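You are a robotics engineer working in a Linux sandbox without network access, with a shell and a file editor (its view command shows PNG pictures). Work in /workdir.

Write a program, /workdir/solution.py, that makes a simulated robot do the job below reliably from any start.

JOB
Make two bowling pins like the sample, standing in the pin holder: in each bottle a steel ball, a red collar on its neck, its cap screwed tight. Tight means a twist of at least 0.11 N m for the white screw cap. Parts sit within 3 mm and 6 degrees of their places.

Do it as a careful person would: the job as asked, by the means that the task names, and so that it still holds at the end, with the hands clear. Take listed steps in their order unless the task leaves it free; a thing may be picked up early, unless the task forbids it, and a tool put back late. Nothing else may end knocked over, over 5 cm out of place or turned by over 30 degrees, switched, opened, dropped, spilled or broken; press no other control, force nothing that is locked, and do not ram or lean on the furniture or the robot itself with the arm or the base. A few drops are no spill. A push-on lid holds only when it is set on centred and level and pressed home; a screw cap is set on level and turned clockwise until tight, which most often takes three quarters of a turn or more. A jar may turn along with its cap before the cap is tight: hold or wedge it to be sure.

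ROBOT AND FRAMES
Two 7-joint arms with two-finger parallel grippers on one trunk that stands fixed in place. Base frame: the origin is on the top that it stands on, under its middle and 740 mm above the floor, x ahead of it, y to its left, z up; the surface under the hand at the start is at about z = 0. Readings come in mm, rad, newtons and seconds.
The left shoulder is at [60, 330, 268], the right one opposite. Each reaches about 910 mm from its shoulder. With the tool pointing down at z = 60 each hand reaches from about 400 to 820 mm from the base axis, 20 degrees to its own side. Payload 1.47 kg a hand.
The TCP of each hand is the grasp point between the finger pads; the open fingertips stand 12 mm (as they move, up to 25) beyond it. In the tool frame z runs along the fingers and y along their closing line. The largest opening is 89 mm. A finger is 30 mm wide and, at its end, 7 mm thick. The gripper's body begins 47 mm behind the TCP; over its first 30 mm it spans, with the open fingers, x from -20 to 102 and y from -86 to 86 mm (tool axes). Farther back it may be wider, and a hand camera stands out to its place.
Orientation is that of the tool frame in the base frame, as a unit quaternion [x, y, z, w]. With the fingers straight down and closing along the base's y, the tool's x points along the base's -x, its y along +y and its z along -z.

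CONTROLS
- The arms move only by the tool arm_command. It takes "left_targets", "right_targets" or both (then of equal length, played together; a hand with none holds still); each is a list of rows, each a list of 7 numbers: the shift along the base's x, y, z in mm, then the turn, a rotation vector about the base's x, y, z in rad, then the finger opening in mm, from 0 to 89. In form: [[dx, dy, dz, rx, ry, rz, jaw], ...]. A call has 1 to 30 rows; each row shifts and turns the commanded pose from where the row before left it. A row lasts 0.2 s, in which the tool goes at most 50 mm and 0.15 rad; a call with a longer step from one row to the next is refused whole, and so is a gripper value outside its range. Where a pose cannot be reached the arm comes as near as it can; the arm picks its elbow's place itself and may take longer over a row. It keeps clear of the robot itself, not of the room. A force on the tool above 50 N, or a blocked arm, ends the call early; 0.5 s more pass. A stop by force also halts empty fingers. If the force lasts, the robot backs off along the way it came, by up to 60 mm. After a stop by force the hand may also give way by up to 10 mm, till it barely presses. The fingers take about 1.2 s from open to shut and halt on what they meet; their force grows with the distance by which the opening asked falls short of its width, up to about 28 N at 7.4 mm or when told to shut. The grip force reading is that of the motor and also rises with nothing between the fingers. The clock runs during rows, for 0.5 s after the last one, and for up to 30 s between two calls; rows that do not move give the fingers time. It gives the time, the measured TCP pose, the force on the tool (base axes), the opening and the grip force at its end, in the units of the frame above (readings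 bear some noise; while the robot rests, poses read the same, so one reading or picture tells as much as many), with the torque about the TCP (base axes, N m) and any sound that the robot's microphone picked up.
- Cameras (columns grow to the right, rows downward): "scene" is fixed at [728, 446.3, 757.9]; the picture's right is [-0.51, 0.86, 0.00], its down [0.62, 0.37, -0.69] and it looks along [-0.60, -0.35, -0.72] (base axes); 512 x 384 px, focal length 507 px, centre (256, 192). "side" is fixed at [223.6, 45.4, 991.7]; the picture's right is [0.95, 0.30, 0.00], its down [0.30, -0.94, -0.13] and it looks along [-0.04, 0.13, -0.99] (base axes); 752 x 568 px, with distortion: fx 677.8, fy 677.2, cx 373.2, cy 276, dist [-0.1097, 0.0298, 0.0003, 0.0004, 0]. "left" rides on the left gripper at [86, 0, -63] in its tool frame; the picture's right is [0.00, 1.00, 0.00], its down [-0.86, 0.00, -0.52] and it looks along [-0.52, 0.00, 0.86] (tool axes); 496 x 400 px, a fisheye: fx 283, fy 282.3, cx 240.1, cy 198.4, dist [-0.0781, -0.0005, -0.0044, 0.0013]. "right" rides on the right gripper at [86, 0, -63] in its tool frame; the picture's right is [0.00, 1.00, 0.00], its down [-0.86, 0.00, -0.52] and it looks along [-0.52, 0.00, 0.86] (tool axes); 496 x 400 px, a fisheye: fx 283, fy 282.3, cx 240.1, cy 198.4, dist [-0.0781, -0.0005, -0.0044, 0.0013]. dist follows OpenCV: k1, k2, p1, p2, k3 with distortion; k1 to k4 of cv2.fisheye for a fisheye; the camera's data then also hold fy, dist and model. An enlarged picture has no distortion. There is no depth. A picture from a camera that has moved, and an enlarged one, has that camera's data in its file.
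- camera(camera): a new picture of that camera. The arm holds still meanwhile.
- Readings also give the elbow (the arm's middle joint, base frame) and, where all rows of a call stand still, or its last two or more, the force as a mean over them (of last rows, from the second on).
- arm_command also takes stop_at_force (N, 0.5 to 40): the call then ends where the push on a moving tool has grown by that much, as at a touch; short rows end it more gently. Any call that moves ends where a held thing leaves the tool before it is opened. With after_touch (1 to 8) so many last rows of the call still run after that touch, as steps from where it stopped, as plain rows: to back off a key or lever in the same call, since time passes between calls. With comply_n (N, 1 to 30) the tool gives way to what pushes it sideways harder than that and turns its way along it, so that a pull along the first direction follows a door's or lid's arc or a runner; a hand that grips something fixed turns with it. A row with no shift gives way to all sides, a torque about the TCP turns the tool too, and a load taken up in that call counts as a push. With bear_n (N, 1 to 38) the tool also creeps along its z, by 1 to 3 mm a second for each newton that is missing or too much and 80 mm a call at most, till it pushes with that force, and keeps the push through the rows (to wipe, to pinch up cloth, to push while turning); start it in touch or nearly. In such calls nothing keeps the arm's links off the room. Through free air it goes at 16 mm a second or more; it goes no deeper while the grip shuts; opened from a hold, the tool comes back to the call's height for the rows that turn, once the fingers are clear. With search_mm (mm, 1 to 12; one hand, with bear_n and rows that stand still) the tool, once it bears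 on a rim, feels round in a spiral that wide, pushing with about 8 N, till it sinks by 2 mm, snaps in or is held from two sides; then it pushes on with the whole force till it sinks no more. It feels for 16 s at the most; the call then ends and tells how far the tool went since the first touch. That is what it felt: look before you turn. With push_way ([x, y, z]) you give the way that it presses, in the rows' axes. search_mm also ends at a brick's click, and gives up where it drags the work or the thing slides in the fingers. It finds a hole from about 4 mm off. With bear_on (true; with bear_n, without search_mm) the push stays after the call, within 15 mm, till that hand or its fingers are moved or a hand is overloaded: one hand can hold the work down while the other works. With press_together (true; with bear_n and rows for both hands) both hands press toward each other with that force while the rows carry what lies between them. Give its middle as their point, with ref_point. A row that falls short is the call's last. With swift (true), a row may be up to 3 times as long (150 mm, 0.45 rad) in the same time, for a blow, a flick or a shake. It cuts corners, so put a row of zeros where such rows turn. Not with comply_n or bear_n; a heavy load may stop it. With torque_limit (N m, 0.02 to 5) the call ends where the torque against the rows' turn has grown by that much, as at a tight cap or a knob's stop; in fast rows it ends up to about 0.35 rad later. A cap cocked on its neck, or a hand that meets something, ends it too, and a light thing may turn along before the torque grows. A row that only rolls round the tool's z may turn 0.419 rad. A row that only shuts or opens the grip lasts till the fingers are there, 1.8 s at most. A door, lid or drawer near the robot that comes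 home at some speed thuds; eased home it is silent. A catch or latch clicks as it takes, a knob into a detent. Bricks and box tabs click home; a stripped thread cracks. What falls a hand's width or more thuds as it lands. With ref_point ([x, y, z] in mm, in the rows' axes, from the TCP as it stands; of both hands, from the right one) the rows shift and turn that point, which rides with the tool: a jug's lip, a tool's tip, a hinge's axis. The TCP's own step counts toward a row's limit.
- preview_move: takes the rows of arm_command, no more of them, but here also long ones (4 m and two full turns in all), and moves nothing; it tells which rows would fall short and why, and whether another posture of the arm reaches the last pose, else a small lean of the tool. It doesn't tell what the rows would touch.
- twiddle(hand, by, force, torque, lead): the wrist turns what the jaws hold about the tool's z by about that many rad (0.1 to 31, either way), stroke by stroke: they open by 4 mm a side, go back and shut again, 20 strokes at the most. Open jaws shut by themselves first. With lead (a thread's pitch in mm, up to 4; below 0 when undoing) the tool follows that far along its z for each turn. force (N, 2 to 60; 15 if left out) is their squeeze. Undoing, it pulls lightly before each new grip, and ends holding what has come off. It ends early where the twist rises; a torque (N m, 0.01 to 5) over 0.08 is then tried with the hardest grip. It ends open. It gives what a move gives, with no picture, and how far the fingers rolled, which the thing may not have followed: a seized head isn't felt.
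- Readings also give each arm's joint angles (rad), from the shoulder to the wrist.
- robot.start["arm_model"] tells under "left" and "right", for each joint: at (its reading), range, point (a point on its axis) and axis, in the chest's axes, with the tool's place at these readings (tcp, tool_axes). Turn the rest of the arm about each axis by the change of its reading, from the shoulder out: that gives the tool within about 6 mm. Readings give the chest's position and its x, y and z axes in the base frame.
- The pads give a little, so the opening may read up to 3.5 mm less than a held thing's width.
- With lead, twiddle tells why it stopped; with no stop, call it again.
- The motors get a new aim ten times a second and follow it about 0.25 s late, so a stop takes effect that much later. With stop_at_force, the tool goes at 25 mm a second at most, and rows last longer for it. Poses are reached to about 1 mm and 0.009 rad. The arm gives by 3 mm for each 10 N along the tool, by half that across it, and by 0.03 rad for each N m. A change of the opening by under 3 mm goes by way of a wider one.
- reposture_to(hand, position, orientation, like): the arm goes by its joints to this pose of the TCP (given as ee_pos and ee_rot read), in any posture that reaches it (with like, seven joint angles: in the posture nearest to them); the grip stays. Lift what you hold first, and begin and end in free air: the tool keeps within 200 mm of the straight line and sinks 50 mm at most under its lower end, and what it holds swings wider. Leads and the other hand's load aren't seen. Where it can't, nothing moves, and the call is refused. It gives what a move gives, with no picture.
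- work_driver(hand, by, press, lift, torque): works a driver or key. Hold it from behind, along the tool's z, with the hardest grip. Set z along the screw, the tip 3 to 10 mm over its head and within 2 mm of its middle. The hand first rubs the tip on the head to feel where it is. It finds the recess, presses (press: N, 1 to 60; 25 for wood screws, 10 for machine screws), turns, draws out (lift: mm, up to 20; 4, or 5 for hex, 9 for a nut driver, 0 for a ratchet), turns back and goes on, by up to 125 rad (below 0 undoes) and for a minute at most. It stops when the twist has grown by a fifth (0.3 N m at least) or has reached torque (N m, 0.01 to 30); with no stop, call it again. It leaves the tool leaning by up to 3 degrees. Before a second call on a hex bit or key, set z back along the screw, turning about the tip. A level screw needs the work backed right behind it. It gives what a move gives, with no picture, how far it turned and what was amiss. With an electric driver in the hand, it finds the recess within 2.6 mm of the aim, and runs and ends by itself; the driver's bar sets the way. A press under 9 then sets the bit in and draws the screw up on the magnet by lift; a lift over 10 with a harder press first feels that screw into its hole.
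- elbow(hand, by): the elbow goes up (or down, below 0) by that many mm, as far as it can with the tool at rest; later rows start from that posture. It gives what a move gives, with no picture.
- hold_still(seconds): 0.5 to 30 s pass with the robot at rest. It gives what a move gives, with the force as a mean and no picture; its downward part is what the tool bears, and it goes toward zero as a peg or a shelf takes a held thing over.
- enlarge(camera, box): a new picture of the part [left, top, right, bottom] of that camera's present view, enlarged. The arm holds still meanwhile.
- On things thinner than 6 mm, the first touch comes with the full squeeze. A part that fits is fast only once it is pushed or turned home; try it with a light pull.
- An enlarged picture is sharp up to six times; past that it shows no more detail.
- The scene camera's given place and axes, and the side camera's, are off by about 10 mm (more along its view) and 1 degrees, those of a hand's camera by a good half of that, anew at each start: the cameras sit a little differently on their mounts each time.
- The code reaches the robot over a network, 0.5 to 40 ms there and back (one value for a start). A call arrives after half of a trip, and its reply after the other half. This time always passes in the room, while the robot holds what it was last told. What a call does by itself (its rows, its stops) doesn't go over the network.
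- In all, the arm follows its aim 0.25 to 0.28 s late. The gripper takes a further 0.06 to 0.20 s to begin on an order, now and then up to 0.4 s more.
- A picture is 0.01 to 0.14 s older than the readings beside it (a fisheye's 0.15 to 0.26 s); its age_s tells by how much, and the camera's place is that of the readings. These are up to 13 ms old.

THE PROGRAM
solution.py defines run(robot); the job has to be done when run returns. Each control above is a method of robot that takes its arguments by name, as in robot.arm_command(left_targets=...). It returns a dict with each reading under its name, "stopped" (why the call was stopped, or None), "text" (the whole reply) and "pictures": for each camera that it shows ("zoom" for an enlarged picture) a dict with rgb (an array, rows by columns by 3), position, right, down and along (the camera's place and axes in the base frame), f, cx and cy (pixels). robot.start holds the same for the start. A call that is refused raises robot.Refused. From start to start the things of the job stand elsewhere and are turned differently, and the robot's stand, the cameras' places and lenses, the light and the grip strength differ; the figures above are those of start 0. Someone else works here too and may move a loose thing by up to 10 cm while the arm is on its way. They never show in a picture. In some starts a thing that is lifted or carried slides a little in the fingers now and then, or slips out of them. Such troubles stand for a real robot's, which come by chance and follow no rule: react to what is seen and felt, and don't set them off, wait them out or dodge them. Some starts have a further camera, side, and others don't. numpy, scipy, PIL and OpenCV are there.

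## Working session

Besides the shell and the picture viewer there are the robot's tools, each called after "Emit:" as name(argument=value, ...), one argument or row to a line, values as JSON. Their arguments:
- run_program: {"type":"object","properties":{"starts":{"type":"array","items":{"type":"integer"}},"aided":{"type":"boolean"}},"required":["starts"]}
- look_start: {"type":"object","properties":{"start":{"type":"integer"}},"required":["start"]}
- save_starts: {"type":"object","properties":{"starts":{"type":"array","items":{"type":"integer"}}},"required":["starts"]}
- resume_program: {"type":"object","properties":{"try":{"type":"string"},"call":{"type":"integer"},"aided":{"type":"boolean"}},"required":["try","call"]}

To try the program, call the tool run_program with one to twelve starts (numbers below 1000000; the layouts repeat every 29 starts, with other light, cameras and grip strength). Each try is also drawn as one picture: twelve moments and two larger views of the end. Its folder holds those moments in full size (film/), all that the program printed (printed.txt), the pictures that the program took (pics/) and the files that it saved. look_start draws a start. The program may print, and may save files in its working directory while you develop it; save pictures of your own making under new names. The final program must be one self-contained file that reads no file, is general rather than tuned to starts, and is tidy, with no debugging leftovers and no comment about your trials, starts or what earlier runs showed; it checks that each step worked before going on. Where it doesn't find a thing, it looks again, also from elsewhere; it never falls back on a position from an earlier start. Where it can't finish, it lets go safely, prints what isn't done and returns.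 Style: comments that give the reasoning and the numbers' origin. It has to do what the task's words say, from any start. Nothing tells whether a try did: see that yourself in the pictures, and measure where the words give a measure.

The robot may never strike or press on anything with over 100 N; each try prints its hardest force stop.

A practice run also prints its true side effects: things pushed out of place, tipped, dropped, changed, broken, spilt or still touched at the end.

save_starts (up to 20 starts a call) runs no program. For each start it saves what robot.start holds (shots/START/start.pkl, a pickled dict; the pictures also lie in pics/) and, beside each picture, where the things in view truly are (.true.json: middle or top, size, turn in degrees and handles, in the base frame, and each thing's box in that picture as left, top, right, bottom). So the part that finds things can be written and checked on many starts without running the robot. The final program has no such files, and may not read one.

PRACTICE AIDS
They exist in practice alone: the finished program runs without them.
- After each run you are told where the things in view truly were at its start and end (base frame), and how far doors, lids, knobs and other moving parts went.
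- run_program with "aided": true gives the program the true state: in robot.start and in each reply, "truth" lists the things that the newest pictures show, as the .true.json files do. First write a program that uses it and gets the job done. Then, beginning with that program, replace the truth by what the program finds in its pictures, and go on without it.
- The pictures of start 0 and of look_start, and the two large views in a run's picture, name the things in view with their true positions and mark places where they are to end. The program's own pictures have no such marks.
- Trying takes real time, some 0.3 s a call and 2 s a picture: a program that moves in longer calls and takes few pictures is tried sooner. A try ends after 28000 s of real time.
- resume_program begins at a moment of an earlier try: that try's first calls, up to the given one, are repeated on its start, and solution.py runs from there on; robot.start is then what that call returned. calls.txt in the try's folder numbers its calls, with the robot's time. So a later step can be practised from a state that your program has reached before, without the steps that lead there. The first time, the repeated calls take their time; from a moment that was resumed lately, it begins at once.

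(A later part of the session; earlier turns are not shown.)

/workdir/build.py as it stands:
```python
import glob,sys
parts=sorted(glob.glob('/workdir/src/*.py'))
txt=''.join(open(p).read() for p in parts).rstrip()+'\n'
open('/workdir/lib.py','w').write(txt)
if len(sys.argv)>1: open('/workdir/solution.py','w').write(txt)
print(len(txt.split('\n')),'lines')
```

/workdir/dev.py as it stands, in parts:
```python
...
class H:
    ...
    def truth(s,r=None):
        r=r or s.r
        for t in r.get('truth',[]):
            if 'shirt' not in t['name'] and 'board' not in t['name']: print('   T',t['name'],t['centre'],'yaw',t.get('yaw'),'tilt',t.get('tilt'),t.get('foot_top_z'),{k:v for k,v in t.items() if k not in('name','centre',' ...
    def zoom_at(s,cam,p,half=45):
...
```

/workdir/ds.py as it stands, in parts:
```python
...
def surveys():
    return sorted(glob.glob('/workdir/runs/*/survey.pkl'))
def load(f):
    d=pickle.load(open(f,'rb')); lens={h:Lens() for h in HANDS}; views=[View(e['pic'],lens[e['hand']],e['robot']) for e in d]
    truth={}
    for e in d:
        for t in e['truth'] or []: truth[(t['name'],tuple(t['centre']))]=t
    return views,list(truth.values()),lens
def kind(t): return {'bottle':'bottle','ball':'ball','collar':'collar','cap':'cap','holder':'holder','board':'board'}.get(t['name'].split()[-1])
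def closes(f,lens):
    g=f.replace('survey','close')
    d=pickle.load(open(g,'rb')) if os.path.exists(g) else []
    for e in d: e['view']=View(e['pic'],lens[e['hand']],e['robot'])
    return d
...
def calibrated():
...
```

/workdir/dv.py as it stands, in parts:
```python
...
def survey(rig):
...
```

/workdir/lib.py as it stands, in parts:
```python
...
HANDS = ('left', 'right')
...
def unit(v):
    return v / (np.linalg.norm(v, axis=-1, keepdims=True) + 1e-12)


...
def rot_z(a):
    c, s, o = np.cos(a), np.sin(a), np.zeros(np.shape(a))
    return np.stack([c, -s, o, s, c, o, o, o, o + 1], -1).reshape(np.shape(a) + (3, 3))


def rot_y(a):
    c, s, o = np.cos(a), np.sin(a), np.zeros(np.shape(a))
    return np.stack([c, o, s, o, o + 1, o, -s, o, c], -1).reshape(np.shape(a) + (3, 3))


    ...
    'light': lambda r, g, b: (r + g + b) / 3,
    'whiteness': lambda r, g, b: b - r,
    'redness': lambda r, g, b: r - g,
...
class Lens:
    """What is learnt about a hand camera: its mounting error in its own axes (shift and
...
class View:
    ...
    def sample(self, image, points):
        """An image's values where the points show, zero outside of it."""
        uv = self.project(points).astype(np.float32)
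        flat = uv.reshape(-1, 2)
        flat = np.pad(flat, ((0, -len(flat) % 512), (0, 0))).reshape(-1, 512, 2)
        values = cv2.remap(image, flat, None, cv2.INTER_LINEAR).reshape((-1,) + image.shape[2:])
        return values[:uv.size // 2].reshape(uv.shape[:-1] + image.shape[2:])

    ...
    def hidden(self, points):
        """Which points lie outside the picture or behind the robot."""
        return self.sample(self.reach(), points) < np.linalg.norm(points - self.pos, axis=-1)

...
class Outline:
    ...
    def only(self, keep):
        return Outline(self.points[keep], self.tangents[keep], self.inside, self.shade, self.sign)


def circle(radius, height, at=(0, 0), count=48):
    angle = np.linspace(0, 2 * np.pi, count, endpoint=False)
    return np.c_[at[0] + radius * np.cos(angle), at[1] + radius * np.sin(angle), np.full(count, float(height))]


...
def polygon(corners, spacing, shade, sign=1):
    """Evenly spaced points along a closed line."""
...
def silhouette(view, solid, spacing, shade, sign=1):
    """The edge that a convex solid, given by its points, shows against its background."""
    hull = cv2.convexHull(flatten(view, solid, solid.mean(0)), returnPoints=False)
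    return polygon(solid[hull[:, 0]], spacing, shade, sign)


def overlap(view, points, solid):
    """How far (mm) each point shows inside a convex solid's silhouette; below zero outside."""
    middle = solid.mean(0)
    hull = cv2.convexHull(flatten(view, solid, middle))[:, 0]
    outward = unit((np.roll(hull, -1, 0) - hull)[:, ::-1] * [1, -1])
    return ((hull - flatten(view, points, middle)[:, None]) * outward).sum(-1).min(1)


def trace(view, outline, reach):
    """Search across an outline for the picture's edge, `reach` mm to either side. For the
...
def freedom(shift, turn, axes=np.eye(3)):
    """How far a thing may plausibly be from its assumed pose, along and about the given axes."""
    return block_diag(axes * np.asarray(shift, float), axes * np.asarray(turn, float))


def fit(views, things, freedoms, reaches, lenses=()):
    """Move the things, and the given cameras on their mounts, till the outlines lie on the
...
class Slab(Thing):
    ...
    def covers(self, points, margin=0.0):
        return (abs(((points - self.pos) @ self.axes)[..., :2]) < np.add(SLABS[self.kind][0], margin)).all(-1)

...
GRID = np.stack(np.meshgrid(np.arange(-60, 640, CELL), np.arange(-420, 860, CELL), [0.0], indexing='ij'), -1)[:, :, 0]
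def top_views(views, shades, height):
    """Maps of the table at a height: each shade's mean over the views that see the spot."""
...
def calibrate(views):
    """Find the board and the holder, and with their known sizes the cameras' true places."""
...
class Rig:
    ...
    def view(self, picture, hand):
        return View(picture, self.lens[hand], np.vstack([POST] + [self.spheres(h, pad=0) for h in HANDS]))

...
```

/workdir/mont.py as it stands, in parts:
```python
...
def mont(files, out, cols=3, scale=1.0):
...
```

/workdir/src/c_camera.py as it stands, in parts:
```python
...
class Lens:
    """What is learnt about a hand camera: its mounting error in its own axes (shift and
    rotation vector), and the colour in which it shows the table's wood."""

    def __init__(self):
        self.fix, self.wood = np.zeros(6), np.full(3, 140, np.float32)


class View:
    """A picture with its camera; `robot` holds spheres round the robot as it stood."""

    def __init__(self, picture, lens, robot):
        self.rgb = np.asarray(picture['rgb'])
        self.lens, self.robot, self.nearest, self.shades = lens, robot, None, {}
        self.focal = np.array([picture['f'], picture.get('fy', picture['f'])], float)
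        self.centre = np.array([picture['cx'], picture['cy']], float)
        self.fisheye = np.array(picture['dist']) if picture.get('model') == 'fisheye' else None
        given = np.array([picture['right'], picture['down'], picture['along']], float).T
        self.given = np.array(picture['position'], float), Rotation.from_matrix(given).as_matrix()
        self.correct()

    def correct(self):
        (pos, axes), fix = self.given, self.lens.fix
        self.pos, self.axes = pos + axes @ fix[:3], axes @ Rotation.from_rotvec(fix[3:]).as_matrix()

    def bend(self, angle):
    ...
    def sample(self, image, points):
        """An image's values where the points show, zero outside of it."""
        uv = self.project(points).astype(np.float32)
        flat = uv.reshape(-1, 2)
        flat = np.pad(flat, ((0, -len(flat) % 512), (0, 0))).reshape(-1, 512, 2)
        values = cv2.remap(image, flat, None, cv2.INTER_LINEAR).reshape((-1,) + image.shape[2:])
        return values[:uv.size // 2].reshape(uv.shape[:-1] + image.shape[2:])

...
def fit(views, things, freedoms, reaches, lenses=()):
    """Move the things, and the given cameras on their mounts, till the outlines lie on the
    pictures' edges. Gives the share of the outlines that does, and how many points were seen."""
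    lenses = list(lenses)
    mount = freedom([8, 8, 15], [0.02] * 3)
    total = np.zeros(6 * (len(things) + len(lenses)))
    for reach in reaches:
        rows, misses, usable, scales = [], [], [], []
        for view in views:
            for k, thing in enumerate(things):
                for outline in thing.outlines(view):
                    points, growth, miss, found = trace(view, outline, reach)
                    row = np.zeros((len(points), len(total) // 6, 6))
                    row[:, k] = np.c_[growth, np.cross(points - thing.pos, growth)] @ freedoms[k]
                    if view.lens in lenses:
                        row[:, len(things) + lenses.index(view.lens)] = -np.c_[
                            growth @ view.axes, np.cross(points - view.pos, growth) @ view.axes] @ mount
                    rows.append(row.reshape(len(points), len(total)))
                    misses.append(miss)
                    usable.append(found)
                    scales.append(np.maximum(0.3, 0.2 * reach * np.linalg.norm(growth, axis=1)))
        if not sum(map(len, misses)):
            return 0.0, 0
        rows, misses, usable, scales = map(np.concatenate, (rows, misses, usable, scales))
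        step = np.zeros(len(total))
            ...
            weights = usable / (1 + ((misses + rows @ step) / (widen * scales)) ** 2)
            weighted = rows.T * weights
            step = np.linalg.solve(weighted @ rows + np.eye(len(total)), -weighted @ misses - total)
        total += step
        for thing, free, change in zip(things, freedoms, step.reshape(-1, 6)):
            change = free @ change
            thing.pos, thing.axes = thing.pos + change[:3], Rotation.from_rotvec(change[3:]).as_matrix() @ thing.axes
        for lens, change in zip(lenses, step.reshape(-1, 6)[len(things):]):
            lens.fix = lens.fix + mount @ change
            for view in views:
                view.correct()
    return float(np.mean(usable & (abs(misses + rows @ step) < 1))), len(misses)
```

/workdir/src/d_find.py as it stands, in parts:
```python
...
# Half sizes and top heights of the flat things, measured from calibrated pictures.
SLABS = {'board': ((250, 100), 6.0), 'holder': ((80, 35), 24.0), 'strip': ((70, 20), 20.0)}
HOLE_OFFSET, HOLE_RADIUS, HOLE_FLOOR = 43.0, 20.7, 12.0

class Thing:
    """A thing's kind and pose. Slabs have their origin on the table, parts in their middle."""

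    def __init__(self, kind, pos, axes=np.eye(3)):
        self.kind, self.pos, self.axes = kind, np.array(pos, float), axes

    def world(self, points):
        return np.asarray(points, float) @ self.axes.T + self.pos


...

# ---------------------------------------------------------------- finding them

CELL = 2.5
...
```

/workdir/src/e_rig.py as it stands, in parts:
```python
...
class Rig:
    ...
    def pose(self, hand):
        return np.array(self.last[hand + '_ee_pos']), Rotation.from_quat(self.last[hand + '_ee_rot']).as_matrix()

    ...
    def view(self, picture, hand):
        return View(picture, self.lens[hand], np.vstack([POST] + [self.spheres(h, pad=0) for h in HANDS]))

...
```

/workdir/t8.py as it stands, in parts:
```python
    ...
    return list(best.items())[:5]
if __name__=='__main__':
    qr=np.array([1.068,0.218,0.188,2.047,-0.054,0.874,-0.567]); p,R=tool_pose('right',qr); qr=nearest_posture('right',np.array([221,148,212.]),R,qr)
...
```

View /workdir/v/m.png

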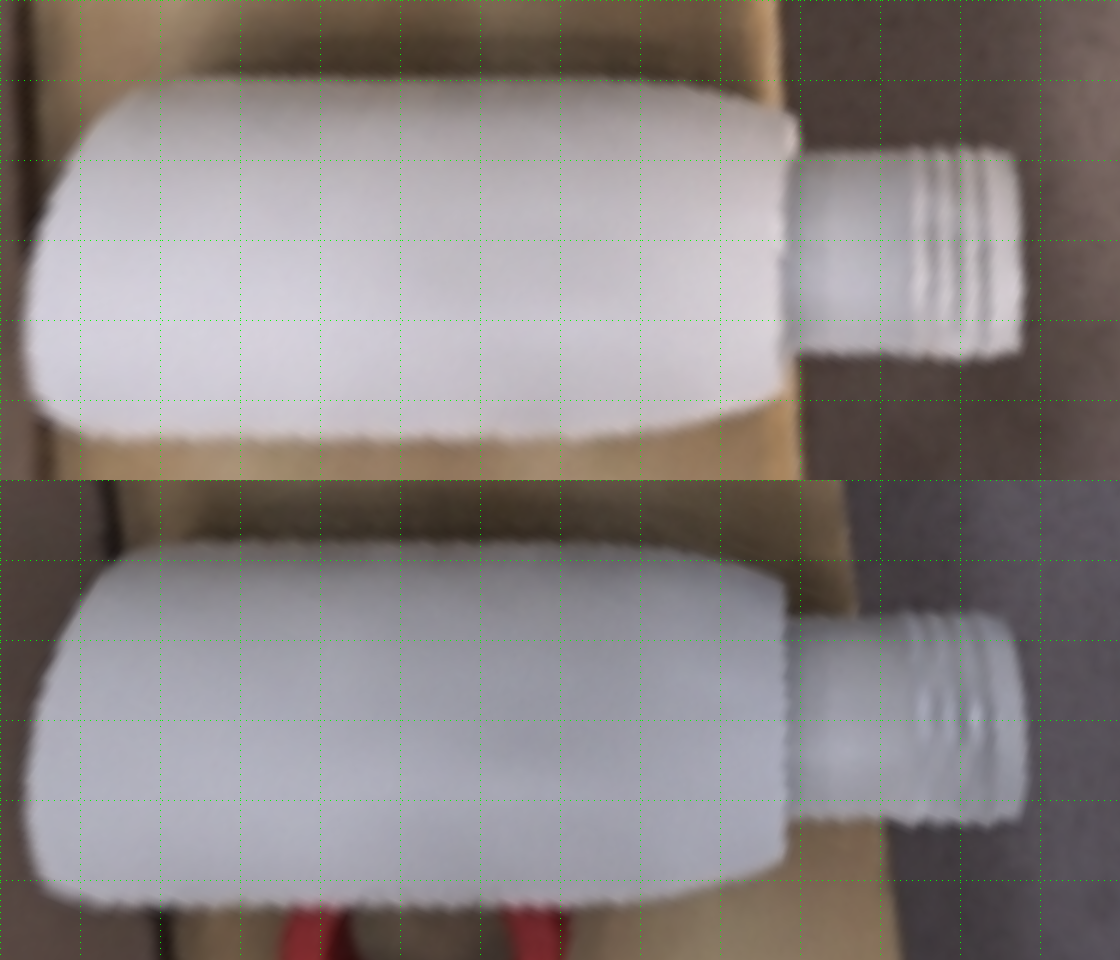

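```bash
cd /workdir; python3 - <<'E'
s=open('src/d_find.py').read()
s=s.replace('''

class Thing:''','''# The parts as convex pieces turned from profiles: (radius, height above the part's middle).
PROFILES = {
    'bottle': [[(15, -56), (18.5, -54), (20, -49), (20, 8), (18.7, 18), (15.7, 28)], [(11.7, 28), (11.7, 56)]],
    'cap': [[(15.3, -9.5), (15.3, 8.5), (14.3, 9.5)]],
    'collar': [[(18, -5), (18, 5)]],
    'ball': [[(8 * np.cos(a), 8 * np.sin(a)) for a in np.linspace(-1.45, 1.45, 15)]]}
SOLIDS = {kind: [np.vstack([circle(*knot) for knot in piece]) for piece in pieces] for kind, pieces in PROFILES.items()}
RADIUS = {'bottle': 20.0, 'cap': 15.3, 'collar': 18.0, 'ball': 8.0}
HALF_HEIGHT = {'bottle': 56.0, 'cap': 9.5, 'collar': 5.0, 'ball': 8.0}
MOUTH_RADIUS, COLLAR_BORE = 10.4, 13.0


class Thing:''').replace('''# ---------------------------------------------------------------- finding them
''','''class Part(Thing):
    @property
    def axis(self):
        return self.axes[:, 2]

    def solids(self):
        return [self.world(solid) for solid in SOLIDS[self.kind]]

    def outlines(self, view):
        shade, solids = 'redness' if self.kind == 'collar' else 'whiteness', self.solids()
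        spacing = max(1.2, np.linalg.norm(self.pos - view.pos) / 100)
        found = [silhouette(view, solid, spacing, shade) for solid in solids]
        if self.kind == 'bottle':
            found = [edge.only(overlap(view, edge.points, other) < -1) for edge, other in zip(found, solids[::-1])]
            mouth = self.world(circle(MOUTH_RADIUS, HALF_HEIGHT['bottle']))
            if unit(view.pos - mouth[0]) @ self.axis > 0.5:
                found.append(polygon(mouth, spacing, 'light', -1))
        if self.kind == 'collar':  # one sees through it where both ends of the bore are open
            ends = [self.world(circle(COLLAR_BORE, side * HALF_HEIGHT['collar'])) for side in (1, -1)]
            for end, other in zip(ends, ends[::-1]):
                edge = polygon(end, spacing, shade, -1)
                found.append(edge.only(overlap(view, edge.points, other) > 0))
        return found


# ---------------------------------------------------------------- finding them
''')
open('src/d_find.py','w').write(s)
E
python3 build.py; cat > t3.py <<'E'
from ds import *; import lib
def parts_of(truth):
    out=[]
    for t in truth:
        k=kind(t)
        if k in PROFILES:
            A=np.eye(3)
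            if k=='bottle' and t['tilt']>45: A=rot_z(np.radians(t['yaw']-90))@rot_y(np.pi/2)
            elif t['tilt'] and k!='ball': continue
            p=Part(k,t['centre'],A); p.pos[2]=t['foot_top_z'][0]+HALF_HEIGHT[k] if k!='ball' and t['tilt']<45 else p.pos[2]; p.true=p.pos.copy(); out.append(p)
    return out
names=['bx','by','bz','hx','hy','hz','hoff','hr','sx','sy','sz','r-49','r8','r18','r28','foot','neck','top','mouth','capr','captop','colr','coltop','bore','ball','bias_light','bias_white','bias_red']
def basis(th,o,j,P):
    L=(P-th.pos)@th.axes; D=np.zeros((len(P),len(names),3)); I=names.index; rad=unit(L*[1,1,0]); Z=np.array([0,0,1.])
    if isinstance(th,Slab):
        c=th.kind[0]; half=SLABS[th.kind][0]
        if j==0: D[:,I(c+'x'),0]=L[:,0]/half[0]; D[:,I(c+'y'),1]=L[:,1]/half[1]
        else: s=np.sign(L[:,0]); D[:,I('hoff'),0]=s; D[:,I('hr')]=unit(L*[1,1,0]-np.c_[s*lib.HOLE_OFFSET,0*s,0*s])
        D[:,I(c+'z'),2]=L[:,2]>3
    elif th.kind=='bottle':
        if j==0:
            for n,w in(('r-49',np.interp(L[:,2],[-54,-49,8],[0,1,0])),('r8',np.interp(L[:,2],[-49,8,18],[0,1,0])),('r18',np.interp(L[:,2],[8,18,28],[0,1,0])),('r28',np.interp(L[:,2],[18,28],[0,1])),('foot',np.interp(L[:,2],[-54,-49],[1,0]))): D[:,I(n)]=rad*w[:,None]
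        else: D[:,I('neck' if j==1 else 'mouth')]=rad; D[:,I('top'),2]=L[:,2]>55
    elif th.kind=='cap': D[:,I('capr')]=rad; D[:,I('captop'),2]=L[:,2]>5
    elif th.kind=='collar': D[:,I('colr' if j==0 else 'bore')]=rad; D[:,I('coltop'),2]=L[:,2]>4
    else: D[:,I('ball')]=unit(L)
    return D@th.axes.T
if __name__=='__main__':
  H=0;g=0; N=len(names)
  for f,views,truth,lens,b,h,s in calibrated():
    cl=[e['view'] for e in closes(f,lens)]
    if not cl: continue
    parts=[p for p in parts_of(truth) if p.axis[2]>.9]; V=views+cl; lenses=list(lens.values())
    fr=freedom([30,30,0],[0,0,.1]); fp=freedom([5,5,0],[0,0,0]); things=[b,h,s]+parts; F=[fr]*3+[fp]*len(parts)
    sh=fit(V,things,F,(2.5,1.5,1.0),lenses); mount=freedom([8,8,15],[.02]*3); R=[];M=[]
    for v in V:
        for k,th in enumerate(things):
            for j,o in enumerate(th.outlines(v)):
                P,G,m,ok=trace(v,o,1.0); ok=ok&(abs(m)<1.5)
                if not ok.any(): continue
                P,G,m=P[ok],G[ok],m[ok]; row=np.zeros((len(P),len(things)+2,6)); row[:,k]=np.c_[G,np.cross(P-th.pos,G)]@F[k]
                row[:,len(things)+lenses.index(v.lens)]=-np.c_[G@v.axes,np.cross(P-v.pos,G)@v.axes]@mount
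                d=np.einsum('nki,ni->nk',basis(th,o,j,P),G); d[:,N-3+['light','whiteness','redness'].index(o.shade)]=o.sign
                R.append(np.c_[d,row.reshape(len(P),-1)]); M.append(m)
    R=np.vstack(R);M=np.concatenate(M); w=1/(1+(M/.5)**2); A=(R.T*w)@R+np.diag(np.r_[np.zeros(N),np.ones(R.shape[1]-N)]); c=-(R.T*w)@M
    K=A[:N,N:]@np.linalg.inv(A[N:,N:]); H=H+A[:N,:N]-K@A[N:,:N]; g=g+c[:N]-K@c[N:]
    print(f[14:-11],sh,np.median(abs(M)).round(2),flush=True)
  x=np.linalg.solve(H+np.eye(N)*.1,g); sd=np.sqrt(np.diag(np.linalg.inv(H+.1*np.eye(N))))
  print(' '.join(f'{n}:{a:+.2f}({b:.2f})' for n,a,b in zip(names,x,sd)))
E
time python3 t3.py
```

```text
817 lines
025_start1 (0.833691108349339, 8851) 0.31
025_start10 (0.7820455560518088, 8956) 0.34Traceback (most recent call last):
  File "/workdir/t3.py", line 35, in <module>
    sh=fit(V,things,F,(2.5,1.5,1.0),lenses); mount=freedom([8,8,15],[.02]*3); R=[];M=[]
  File "/workdir/lib.py", line 553, in fit
    points, growth, miss, found = trace(view, outline, reach)
                                  ~~~~~^^^^^^^^^^^^^^^^^^^^^^
  File "/workdir/lib.py", line 510, in trace
    outline = outline.only(~view.hidden(outline.points))
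                            ~~~~~~~~~~~^^^^^^^^^^^^^^^^
  File "/workdir/lib.py", line 428, in hidden
    return self.sample(self.reach(), points) < np.linalg.norm(points - self.pos, axis=-1)
           ~~~~~~~~~~~^^^^^^^^^^^^^^^^^^^^^^
  File "/workdir/lib.py", line 418, in sample
    values = cv2.remap(image, flat, None, cv2.INTER_LINEAR).reshape((-1,) + image.shape[2:])
             ~~~~~~~~~^^^^^^^^^^^^^^^^^^^^^^^^^^^^^^^^^^^^^
cv2.error: OpenCV(4.12.0) /io/opencv/modules/imgproc/src/imgwarp.cpp:1703: error: (-215:Assertion failed) !_map1.empty() in function 'remap'


real	0m14.113s
user	0m14.275s
sys	0m0.583s
```

```bash
cd /workdir; sed -i 's/((0, -len(flat) % 512), (0, 0))/((0, 512 - len(flat) % 512), (0, 0))/' src/c_camera.py; python3 build.py; time python3 t3.py
```

```text
817 lines
025_start1 (0.833691108349339, 8851) 0.31
025_start10 (0.7820455560518088, 8956) 0.34
025_start11 (0.83662068179227, 8771) 0.33
025_start14 (0.7833146124783008, 9793) 0.31
025_start15 (0.8418915691425842, 8374) 0.28
025_start21 (0.8195854778133259, 7189) 0.3
025_start22 (0.7931207380665865, 9972) 0.32
025_start24 (0.8323117844339077, 8647) 0.32
025_start27 (0.8420201086328442, 8653) 0.28
025_start28 (0.8288926912735273, 8182) 0.32
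025_start6 (0.8424310635903207, 7108) 0.25
025_start8 (0.8124591022117524, 7641) 0.29
bx:+0.28(0.04) by:+0.14(0.03) bz:-0.85(0.06) hx:+0.11(0.04) hy:+0.00(0.03) hz:-0.22(0.04) hoff:+0.01(0.03) hr:-0.06(0.03) sx:+0.09(0.05) sy:+0.02(0.03) sz:-1.68(0.06) r-49:+0.13(0.03) r8:+0.02(0.03) r18:-0.06(0.03) r28:+0.05(0.05) foot:+0.54(0.06) neck:+0.08(0.03) top:-0.16(0.06) mouth:-0.74(0.05) capr:+0.09(0.03) captop:+0.31(0.09) colr:+0.20(0.04) coltop:+0.40(0.07) bore:-0.29(0.04) ball:-0.27(0.04) bias_light:+0.04(0.02) bias_white:-0.04(0.02) bias_red:-0.14(0.03)
real	0m55.298s
user	1m0.225s
sys	0m0.734s
```

```bash
cd /workdir; python3 - <<'E'
s=open('src/d_find.py').read()
s=s.replace("'strip': ((70, 20), 20.0)","'strip': ((70, 20), 18.0)").replace("(15, -56), (18.5, -54), (20, -49)","(15.5, -56), (19, -54), (20, -49)").replace("(11.7, 28), (11.7, 56)","(11.8, 28), (11.8, 56)").replace("10.4, 13.0","9.7, 12.8").replace("(15.3, -9.5), (15.3, 8.5), (14.3, 9.5)","(15.4, -9.5), (15.4, 8.8), (14.7, 9.5)").replace("'cap': 15.3","'cap': 15.4").replace("(8 * np.cos(a), 8 * np.sin(a))","(7.85 * np.cos(a), 7.85 * np.sin(a))").replace("'board': ((250, 100), 6.0)","'board': ((250.25, 100.15), 6.0)")
open('src/d_find.py','w').write(s)
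E
python3 build.py; cat > t4.py <<'E'
from ds import *; from t3 import parts_of
for f,views,truth,lens,b,h,s in calibrated():
    if not f.endswith(('start10/survey.pkl','start22/survey.pkl')): continue
    cl=[e['view'] for e in closes(f,lens)]
    parts=[p for p in parts_of(truth) if p.axis[2]>.9]; V=views+cl; lenses=list(lens.values())
    fr=freedom([30,30,0],[0,0,.1]); fp=freedom([5,5,0],[0,0,0]); things=[b,h,s]+parts; F=[fr]*3+[fp]*len(parts)
    fx=[l.fix.copy() for l in lenses]
    sh=fit(V,things,F,(2.5,1.5,1.0),lenses); print(f,sh,[(l.fix-x)*[1,1,1,57,57,57] for l,x in zip(lenses,fx)])
    for v in V:
        L=v.lens; v.lens=Lens(); v.lens.fix=L.fix.copy(); v.lens.wood=L.wood
        m=np.concatenate([(lambda r:r[2][r[3]])(trace(v,o,1)) for th in things for o in th.outlines(v)])
        s2=fit([v],things,[0*fp]*len(things),(1,1),[v.lens])
        m2=np.concatenate([(lambda r:r[2][r[3]])(trace(v,o,1)) for th in things for o in th.outlines(v)])
        print('LR'[lenses.index(L)],v.pos.round(),len(m),np.median(abs(m)).round(2),np.median(abs(m2)).round(2),(v.lens.fix-L.fix)*[1,1,1,57,57,57])
E
python3 t4.py
```

```text
817 lines
/workdir/runs/025_start10/survey.pkl (0.82296918767507, 8925) [array([-2.  ,  0.07,  0.86,  0.01,  0.25,  0.02]), array([-0.71, -0.37,  1.29,  0.01,  0.1 ,  0.04])]
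R [140. -18. 361.] 665 0.3 0.24 [ 0.82 -1.   -1.47 -0.18 -0.22 -0.07]
R [248. 219. 380.] 654 0.38 0.22 [-1.07 -1.48 -0.33 -0.29  0.18  0.22]
R [429. 120. 334.] 664 0.24 0.22 [-1.13  0.99 -0.71  0.13  0.14  0.22]
R [275. -25. 391.] 705 0.3 0.23 [ 1.37  1.46 -0.64  0.16 -0.21 -0.04]
L [263. 581. 363.] 510 0.24 0.17 [ 0.78  1.85 -1.23  0.24 -0.04  0.04]
L [431. 464. 317.] 525 0.37 0.2 [ 1.74 -2.8  -1.43 -0.41 -0.36  0.08]
L [267. 313. 343.] 286 0.29 0.2 [ 1.28  1.26  0.38  0.24 -0.2  -0.12]
L [256. 255. 362.] 708 0.4 0.18 [ 3.36 -0.65 -0.37 -0.08 -0.43 -0.06]
L [323. 333. 161.] 192 0.27 0.2 [ 0.52  1.51  0.25  0.45 -0.19 -0.22]
L [425. 227. 151.] 253 0.37 0.17 [-1.01 -0.63  1.09 -0.22  0.41  0.01]
L [306. 217. 174.] 422 0.58 0.17 [ 1.93  0.79 -0.57  0.24 -0.35 -0.18]
L [272. 437. 164.] 547 0.34 0.24 [-0.15 -0.1  -0.22 -0.08 -0.08 -0.02]
R [407.  45. 243.] 826 0.37 0.22 [-0.5   0.99 -0.68  0.23  0.03  0.05]
R [474. -23. 236.] 658 0.36 0.27 [-0.29  0.49 -0.41  0.11  0.13  0.07]
R [502. 190. 180.] 645 0.46 0.25 [ 0.75  0.11  0.07  0.09 -0.05  0.18]
/workdir/runs/025_start22/survey.pkl (0.8261742272179847, 9964) [array([-0.64, -1.15,  0.53, -0.09,  0.06,  0.06]), array([ 0.98, -0.98,  0.91, -0.05, -0.09,  0.01])]
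R [147. -19. 354.] 600 0.27 0.2 [-0.74 -1.23  0.24 -0.11  0.06  0.16]
R [252. 214. 375.] 529 0.58 0.16 [-0.39  1.07 -1.07 -0.04 -0.07 -0.03]
R [424. 120. 330.] 644 0.21 0.2 [-0.61 -0.12 -1.13 -0.15  0.13  0.12]
R [279. -21. 384.] 656 0.22 0.19 [-0.39  0.63 -0.53  0.14  0.06 -0.  ]
L [261. 589. 384.] 517 0.19 0.18 [ 0.61  2.05 -0.68  0.26 -0.09 -0.06]
L [445. 468. 333.] 652 0.29 0.19 [ 0.09 -2.14 -0.23 -0.24 -0.06  0.15]
L [261. 300. 362.] 540 0.16 0.13 [ 0.84 -0.08 -0.11  0.   -0.12 -0.1 ]
L [248. 252. 383.] 680 0.37 0.18 [ 1.55  1.24  0.17  0.15 -0.14 -0.02]
L [338. 266. 244.] 562 0.28 0.23 [-0.52  1.07  0.17  0.21  0.15 -0.01]
L [125. 583. 174.] 462 0.24 0.24 [ 0.31 -0.21  0.22 -0.03 -0.07 -0.01]
L [468. 396. 177.] 370 0.2 0.17 [-0.29 -0.08 -0.72 -0.11  0.02  0.13]
L [233. 512. 175.] 470 0.25 0.23 [ 0.02  0.73  0.09  0.17 -0.01 -0.03]
L [318. 614. 172.] 520 0.42 0.34 [ 0.92 -0.05 -0.99  0.07 -0.28 -0.04]
L [563. 275. 175.] 618 0.42 0.24 [ 0.54 -1.52  1.07 -0.37 -0.18  0.03]
R [436.   1. 238.] 686 0.33 0.24 [-1.08  0.34 -1.26  0.16  0.29 -0.03]
R [505.  78. 170.] 652 0.32 0.22 [-1.6   0.13  0.03  0.08  0.51  0.12]
```

```bash
cd /workdir; python3 - <<'E'
s=open('src/c_camera.py').read()
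s=s.replace('''    """A picture with its camera; `robot` holds spheres round the robot as it stood."""

    def __init__(self, picture, lens, robot):
        self.rgb = np.asarray(picture['rgb'])
        self.lens, self.robot, self.nearest, self.shades = lens, robot, None, {}
''','''    """A picture with its camera; `robot` holds spheres round the robot as it stood, and
    `mount` the axes of the tool that the camera rides on."""

    def __init__(self, picture, lens, robot, mount):
        self.rgb = np.asarray(picture['rgb'])
        self.lens, self.robot, self.mount, self.nearest, self.shades = lens, robot, mount, None, {}
''').replace('''        self.pos, self.axes = pos + axes @ fix[:3], axes @ Rotation.from_rotvec(fix[3:]).as_matrix()
''','''        self.pos, self.axes = pos + self.mount @ fix[:3], Rotation.from_rotvec(self.mount @ fix[3:]).as_matrix() @ axes
''').replace("its mounting error in its own axes (shift","its mounting error in the tool's axes (shift").replace("growth @ view.axes, np.cross(points - view.pos, growth) @ view.axes] @ mount","growth @ view.mount, np.cross(points - view.pos, growth) @ view.mount] @ play").replace("mount = freedom([8, 8, 15], [0.02] * 3)","play = freedom([10] * 3, [0.02] * 3)").replace("lens.fix + mount @ change","lens.fix + play @ change")
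open('src/c_camera.py','w').write(s)
r=open('src/e_rig.py').read().replace("for h in HANDS]))","for h in HANDS]),\n                    self.pose(hand)[1])"); open('src/e_rig.py','w').write(r)
d=open('ds.py').read().replace("e['robot'])","e['robot'],Rotation.from_quat(e['last'][e['hand']+'_ee_rot']).as_matrix())"); open('ds.py','w').write(d)
E
python3 build.py; cat > t1.py <<'E'
from ds import *
C={}
for f in surveys():
    views,truth,lens=load(f)
    b,h,s,share=calibrate(views); C[f]=(b,h,s,lens['left'],lens['right']); print(round(share,2),end=' ',flush=True)
pickle.dump(C,open('calib.pkl','wb'))
E
python3 t1.py; cat > t2.py <<'E'
from ds import *; from mont import mont
ims=[]
for f,views,truth,lens,b,h,s in calibrated():
    if not any(f.endswith(f'start{k}/survey.pkl') for k in(8,14,20,24,28,3)): continue
    z=6.0*b.covers(GRID)+10; t0=time.time()
    (w,r,d),seen=top_views(views,['white','red','dyed'],z); print(time.time()-t0)
    ims.append(np.uint8(np.dstack([np.maximum(w,0),np.maximum(w,d*.4),np.maximum(w,r)])*255))
mont(ims,'v/m.png',2,1.7)
E
python3 t2.py
```

```text
819 lines
0.97 0.95 0.97 0.96 0.96 0.91 0.91 0.91 0.87 0.96 0.9 0.91 0.92 0.95 0.94 0.91 0.94 1.2583234310150146
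1.1665558815002441
1.1571202278137207
1.1579225063323975
0.9872345924377441
1.1242661476135254
```

View /workdir/v/m.png

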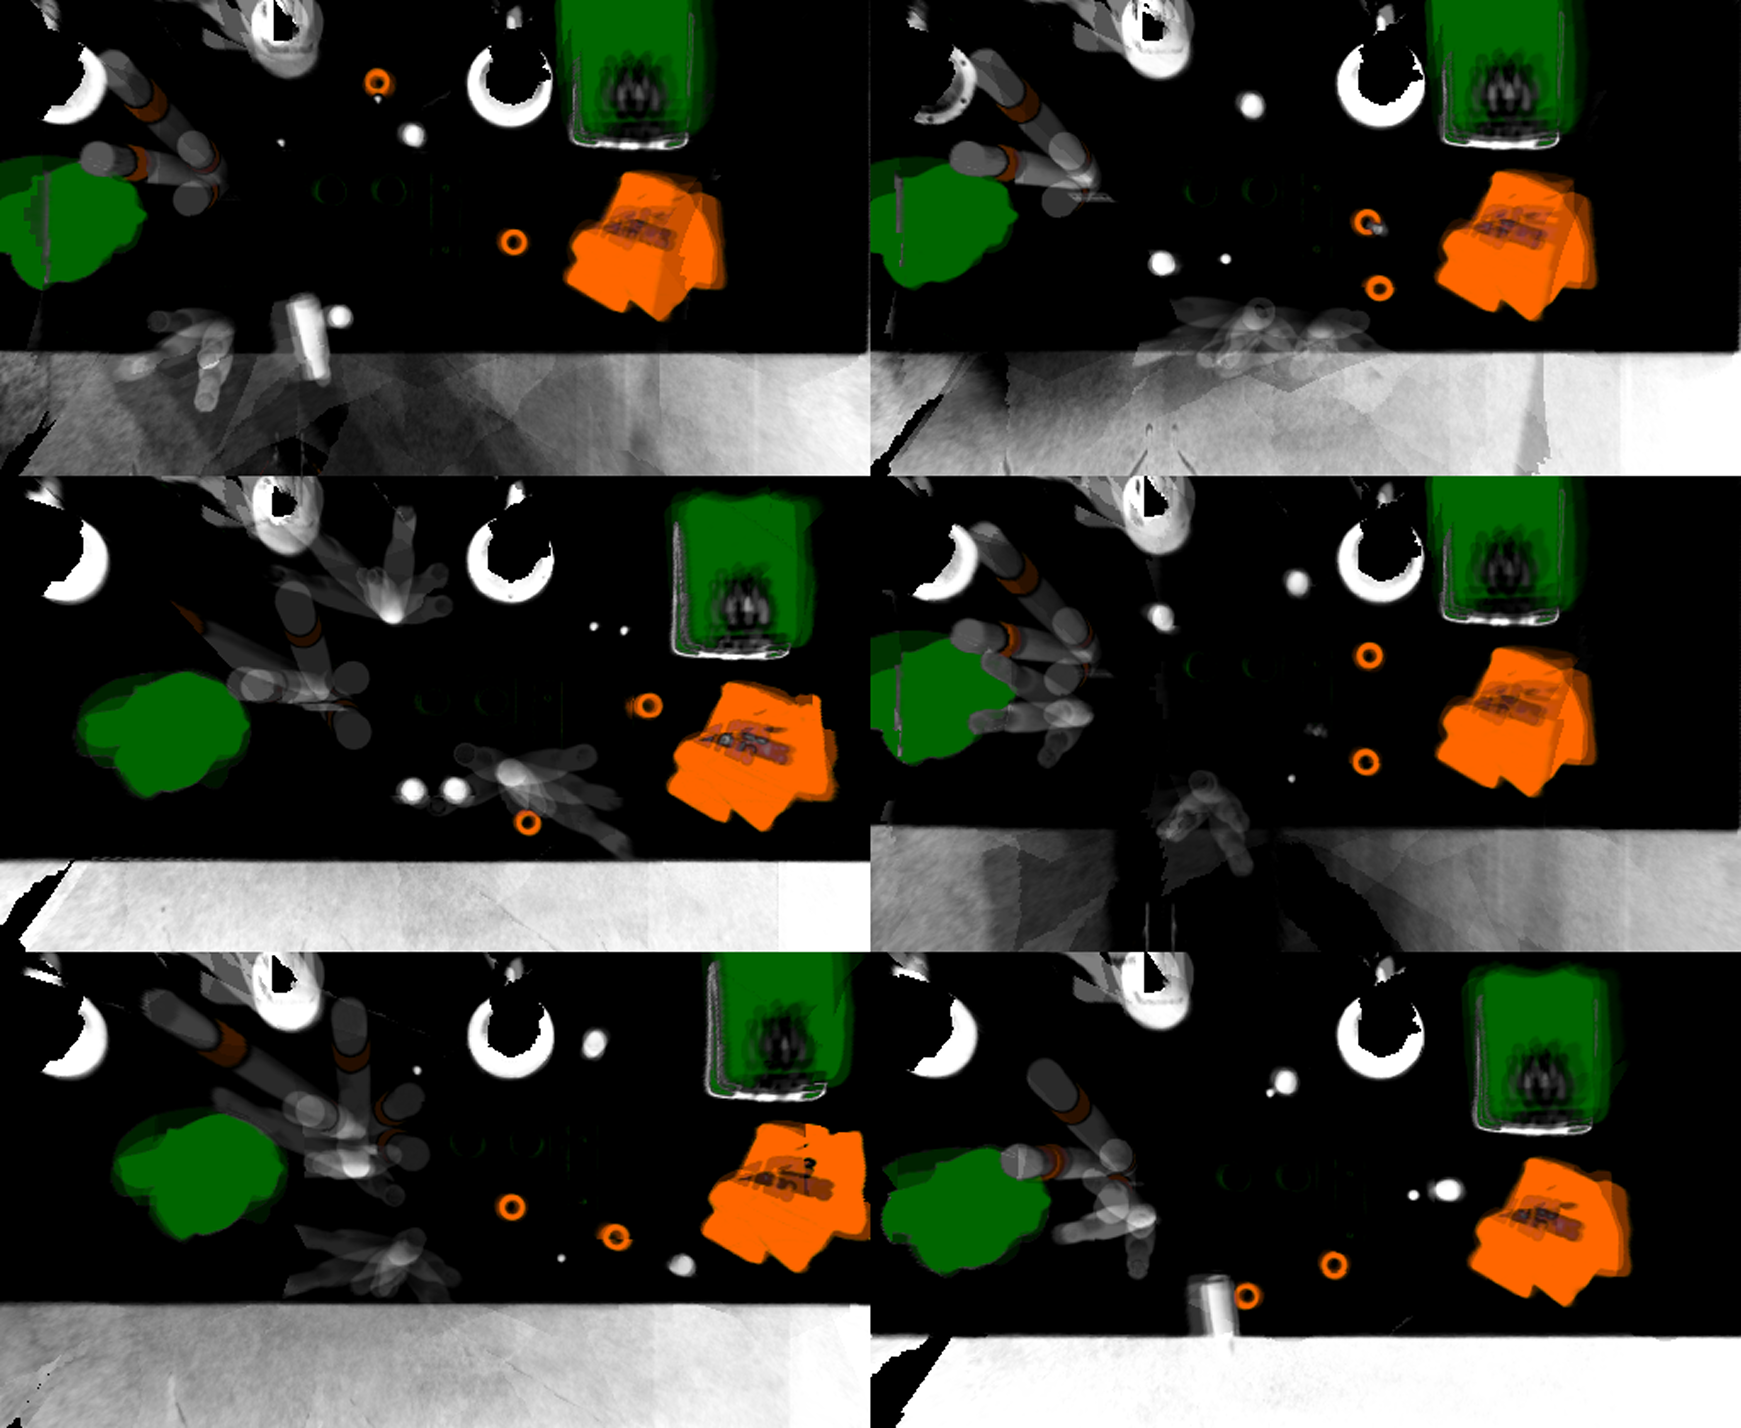

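```bash
cd /workdir; cat > t2.py <<'E'
from ds import *; from t3 import parts_of
S={}
for f,views,truth,lens,b,h,s in calibrated():
    P=parts_of(truth); row={}
    for v in views:
        im=(v.rgb+np.float32(4))/v.lens.wood
        def add(n,pts):
            pts=np.array(pts,float).reshape(-1,3); x=v.sample(im,pts)[~v.hidden(pts)]; S.setdefault(n,[]).append(x); row.setdefault(n,[]).append(x)
        for p in P:
            if p.kind=='bottle':
                add('botlow',p.world([(0,0,z) for z in range(-48,-20,5)])); add('bothigh',p.world([(0,0,z) for z in range(-10,45,8)]))
            elif p.kind=='cap': add('cap',p.world(circle(8,0,count=6)))
            elif p.kind=='ball': add('ball',p.world(circle(3.5,0,count=6)))
        add('board',b.world([(x,y,6) for x in range(-100,240,15) for y in (-90,-70)])); add('wood',b.world([(x,y,0) for x in range(-100,240,15) for y in (130,160)]))
    print(f[14:-11],' '.join('%s %.2f'%(n,np.median((lambda x:x[:,2]/x[:,0])(np.vstack(x)))) for n,x in row.items()))
for n,x in S.items():
    x=np.vstack(x); q=[3,10,25,50,75,90,97]; print(n.ljust(8),'b/r',np.percentile(x[:,2]/x[:,0],q),'b/g',np.percentile(x[:,2]/x[:,1],q),'b',np.percentile(x[:,2],q))
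E
python3 t2.py
```

```text
018_start12 botlow 1.41 bothigh 1.47 ball 1.45 cap 1.52 board 1.09 wood 0.96
018_start17 botlow 1.37 bothigh 1.45 ball 1.45 cap 1.47 board 1.10 wood 1.01
023_start2 botlow 1.45 bothigh 1.51 ball 1.45 cap 1.54 board 1.10 wood 1.01
023_start20 botlow 1.44 bothigh 1.49 ball 1.38 cap 1.53 board 1.09 wood 1.02
023_start3 botlow 1.37 bothigh 1.45 ball 1.51 cap 1.58 board 1.12 wood 1.03
025_start1 botlow 1.36 bothigh 1.45 ball 1.43 cap 1.53 board 1.10 wood 1.01
025_start10 botlow 1.40 bothigh 1.48 ball 1.55 cap 1.52 board 1.08 wood 0.98
025_start11 botlow 1.35 bothigh 1.43 ball 1.44 cap 1.49 board 1.10 wood 0.99
025_start14 botlow 1.44 bothigh 1.48 ball 1.46 cap 1.61 board 1.11 wood 0.99
025_start15 botlow 1.45 bothigh 1.50 ball 1.47 cap 1.51 board 1.09 wood 1.00
025_start21 botlow 1.36 bothigh 1.44 ball 1.39 cap 1.50 board 1.09 wood 0.98
025_start22 botlow 1.36 bothigh 1.44 ball 1.42 cap 1.53 board 1.06 wood 0.99
025_start24 botlow 1.36 bothigh 1.42 ball 1.39 cap 1.47 board 1.08 wood 1.01
025_start27 botlow 1.39 bothigh 1.45 ball 1.44 cap 1.48 board 1.07 wood 1.00
025_start28 botlow 1.39 bothigh 1.42 ball 1.41 cap 1.46 board 1.06 wood 0.99
025_start6 botlow 1.37 bothigh 1.45 ball 1.43 cap 1.54 board 1.09 wood 1.01
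025_start8 botlow 1.46 bothigh 1.50 ball 1.49 cap 1.53 board 1.11 wood 1.01
botlow   b/r [1.26 1.3  1.34 1.39 1.45 1.51 1.54] b/g [1.18 1.21 1.23 1.25 1.28 1.3  1.31] b [0.88 1.   1.12 1.25 1.5  1.75 2.01]
bothigh  b/r [1.35 1.38 1.42 1.46 1.49 1.53 1.56] b/g [1.23 1.24 1.26 1.28 1.3  1.31 1.33] b [0.75 1.04 1.22 1.4  1.61 1.88 2.07]
ball     b/r [1.26 1.32 1.38 1.44 1.49 1.53 1.59] b/g [1.19 1.23 1.26 1.29 1.31 1.34 1.36] b [0.79 0.86 0.96 1.1  1.29 1.47 1.65]
cap      b/r [1.37 1.44 1.48 1.52 1.54 1.58 1.64] b/g [1.21 1.25 1.27 1.29 1.31 1.32 1.33] b [1.04 1.38 1.8  1.92 2.06 2.13 2.19]
board    b/r [0.95 1.04 1.07 1.09 1.11 1.14 1.46] b/g [1.02 1.09 1.11 1.12 1.14 1.2  1.28] b [0.5  0.59 0.65 0.7  0.75 1.05 1.44]
wood     b/r [0.89 0.91 0.95 1.   1.03 1.05 1.48] b/g [0.93 0.95 0.97 1.   1.02 1.05 1.29] b [0.71 0.82 0.9  0.99 1.08 1.16 1.57]
```

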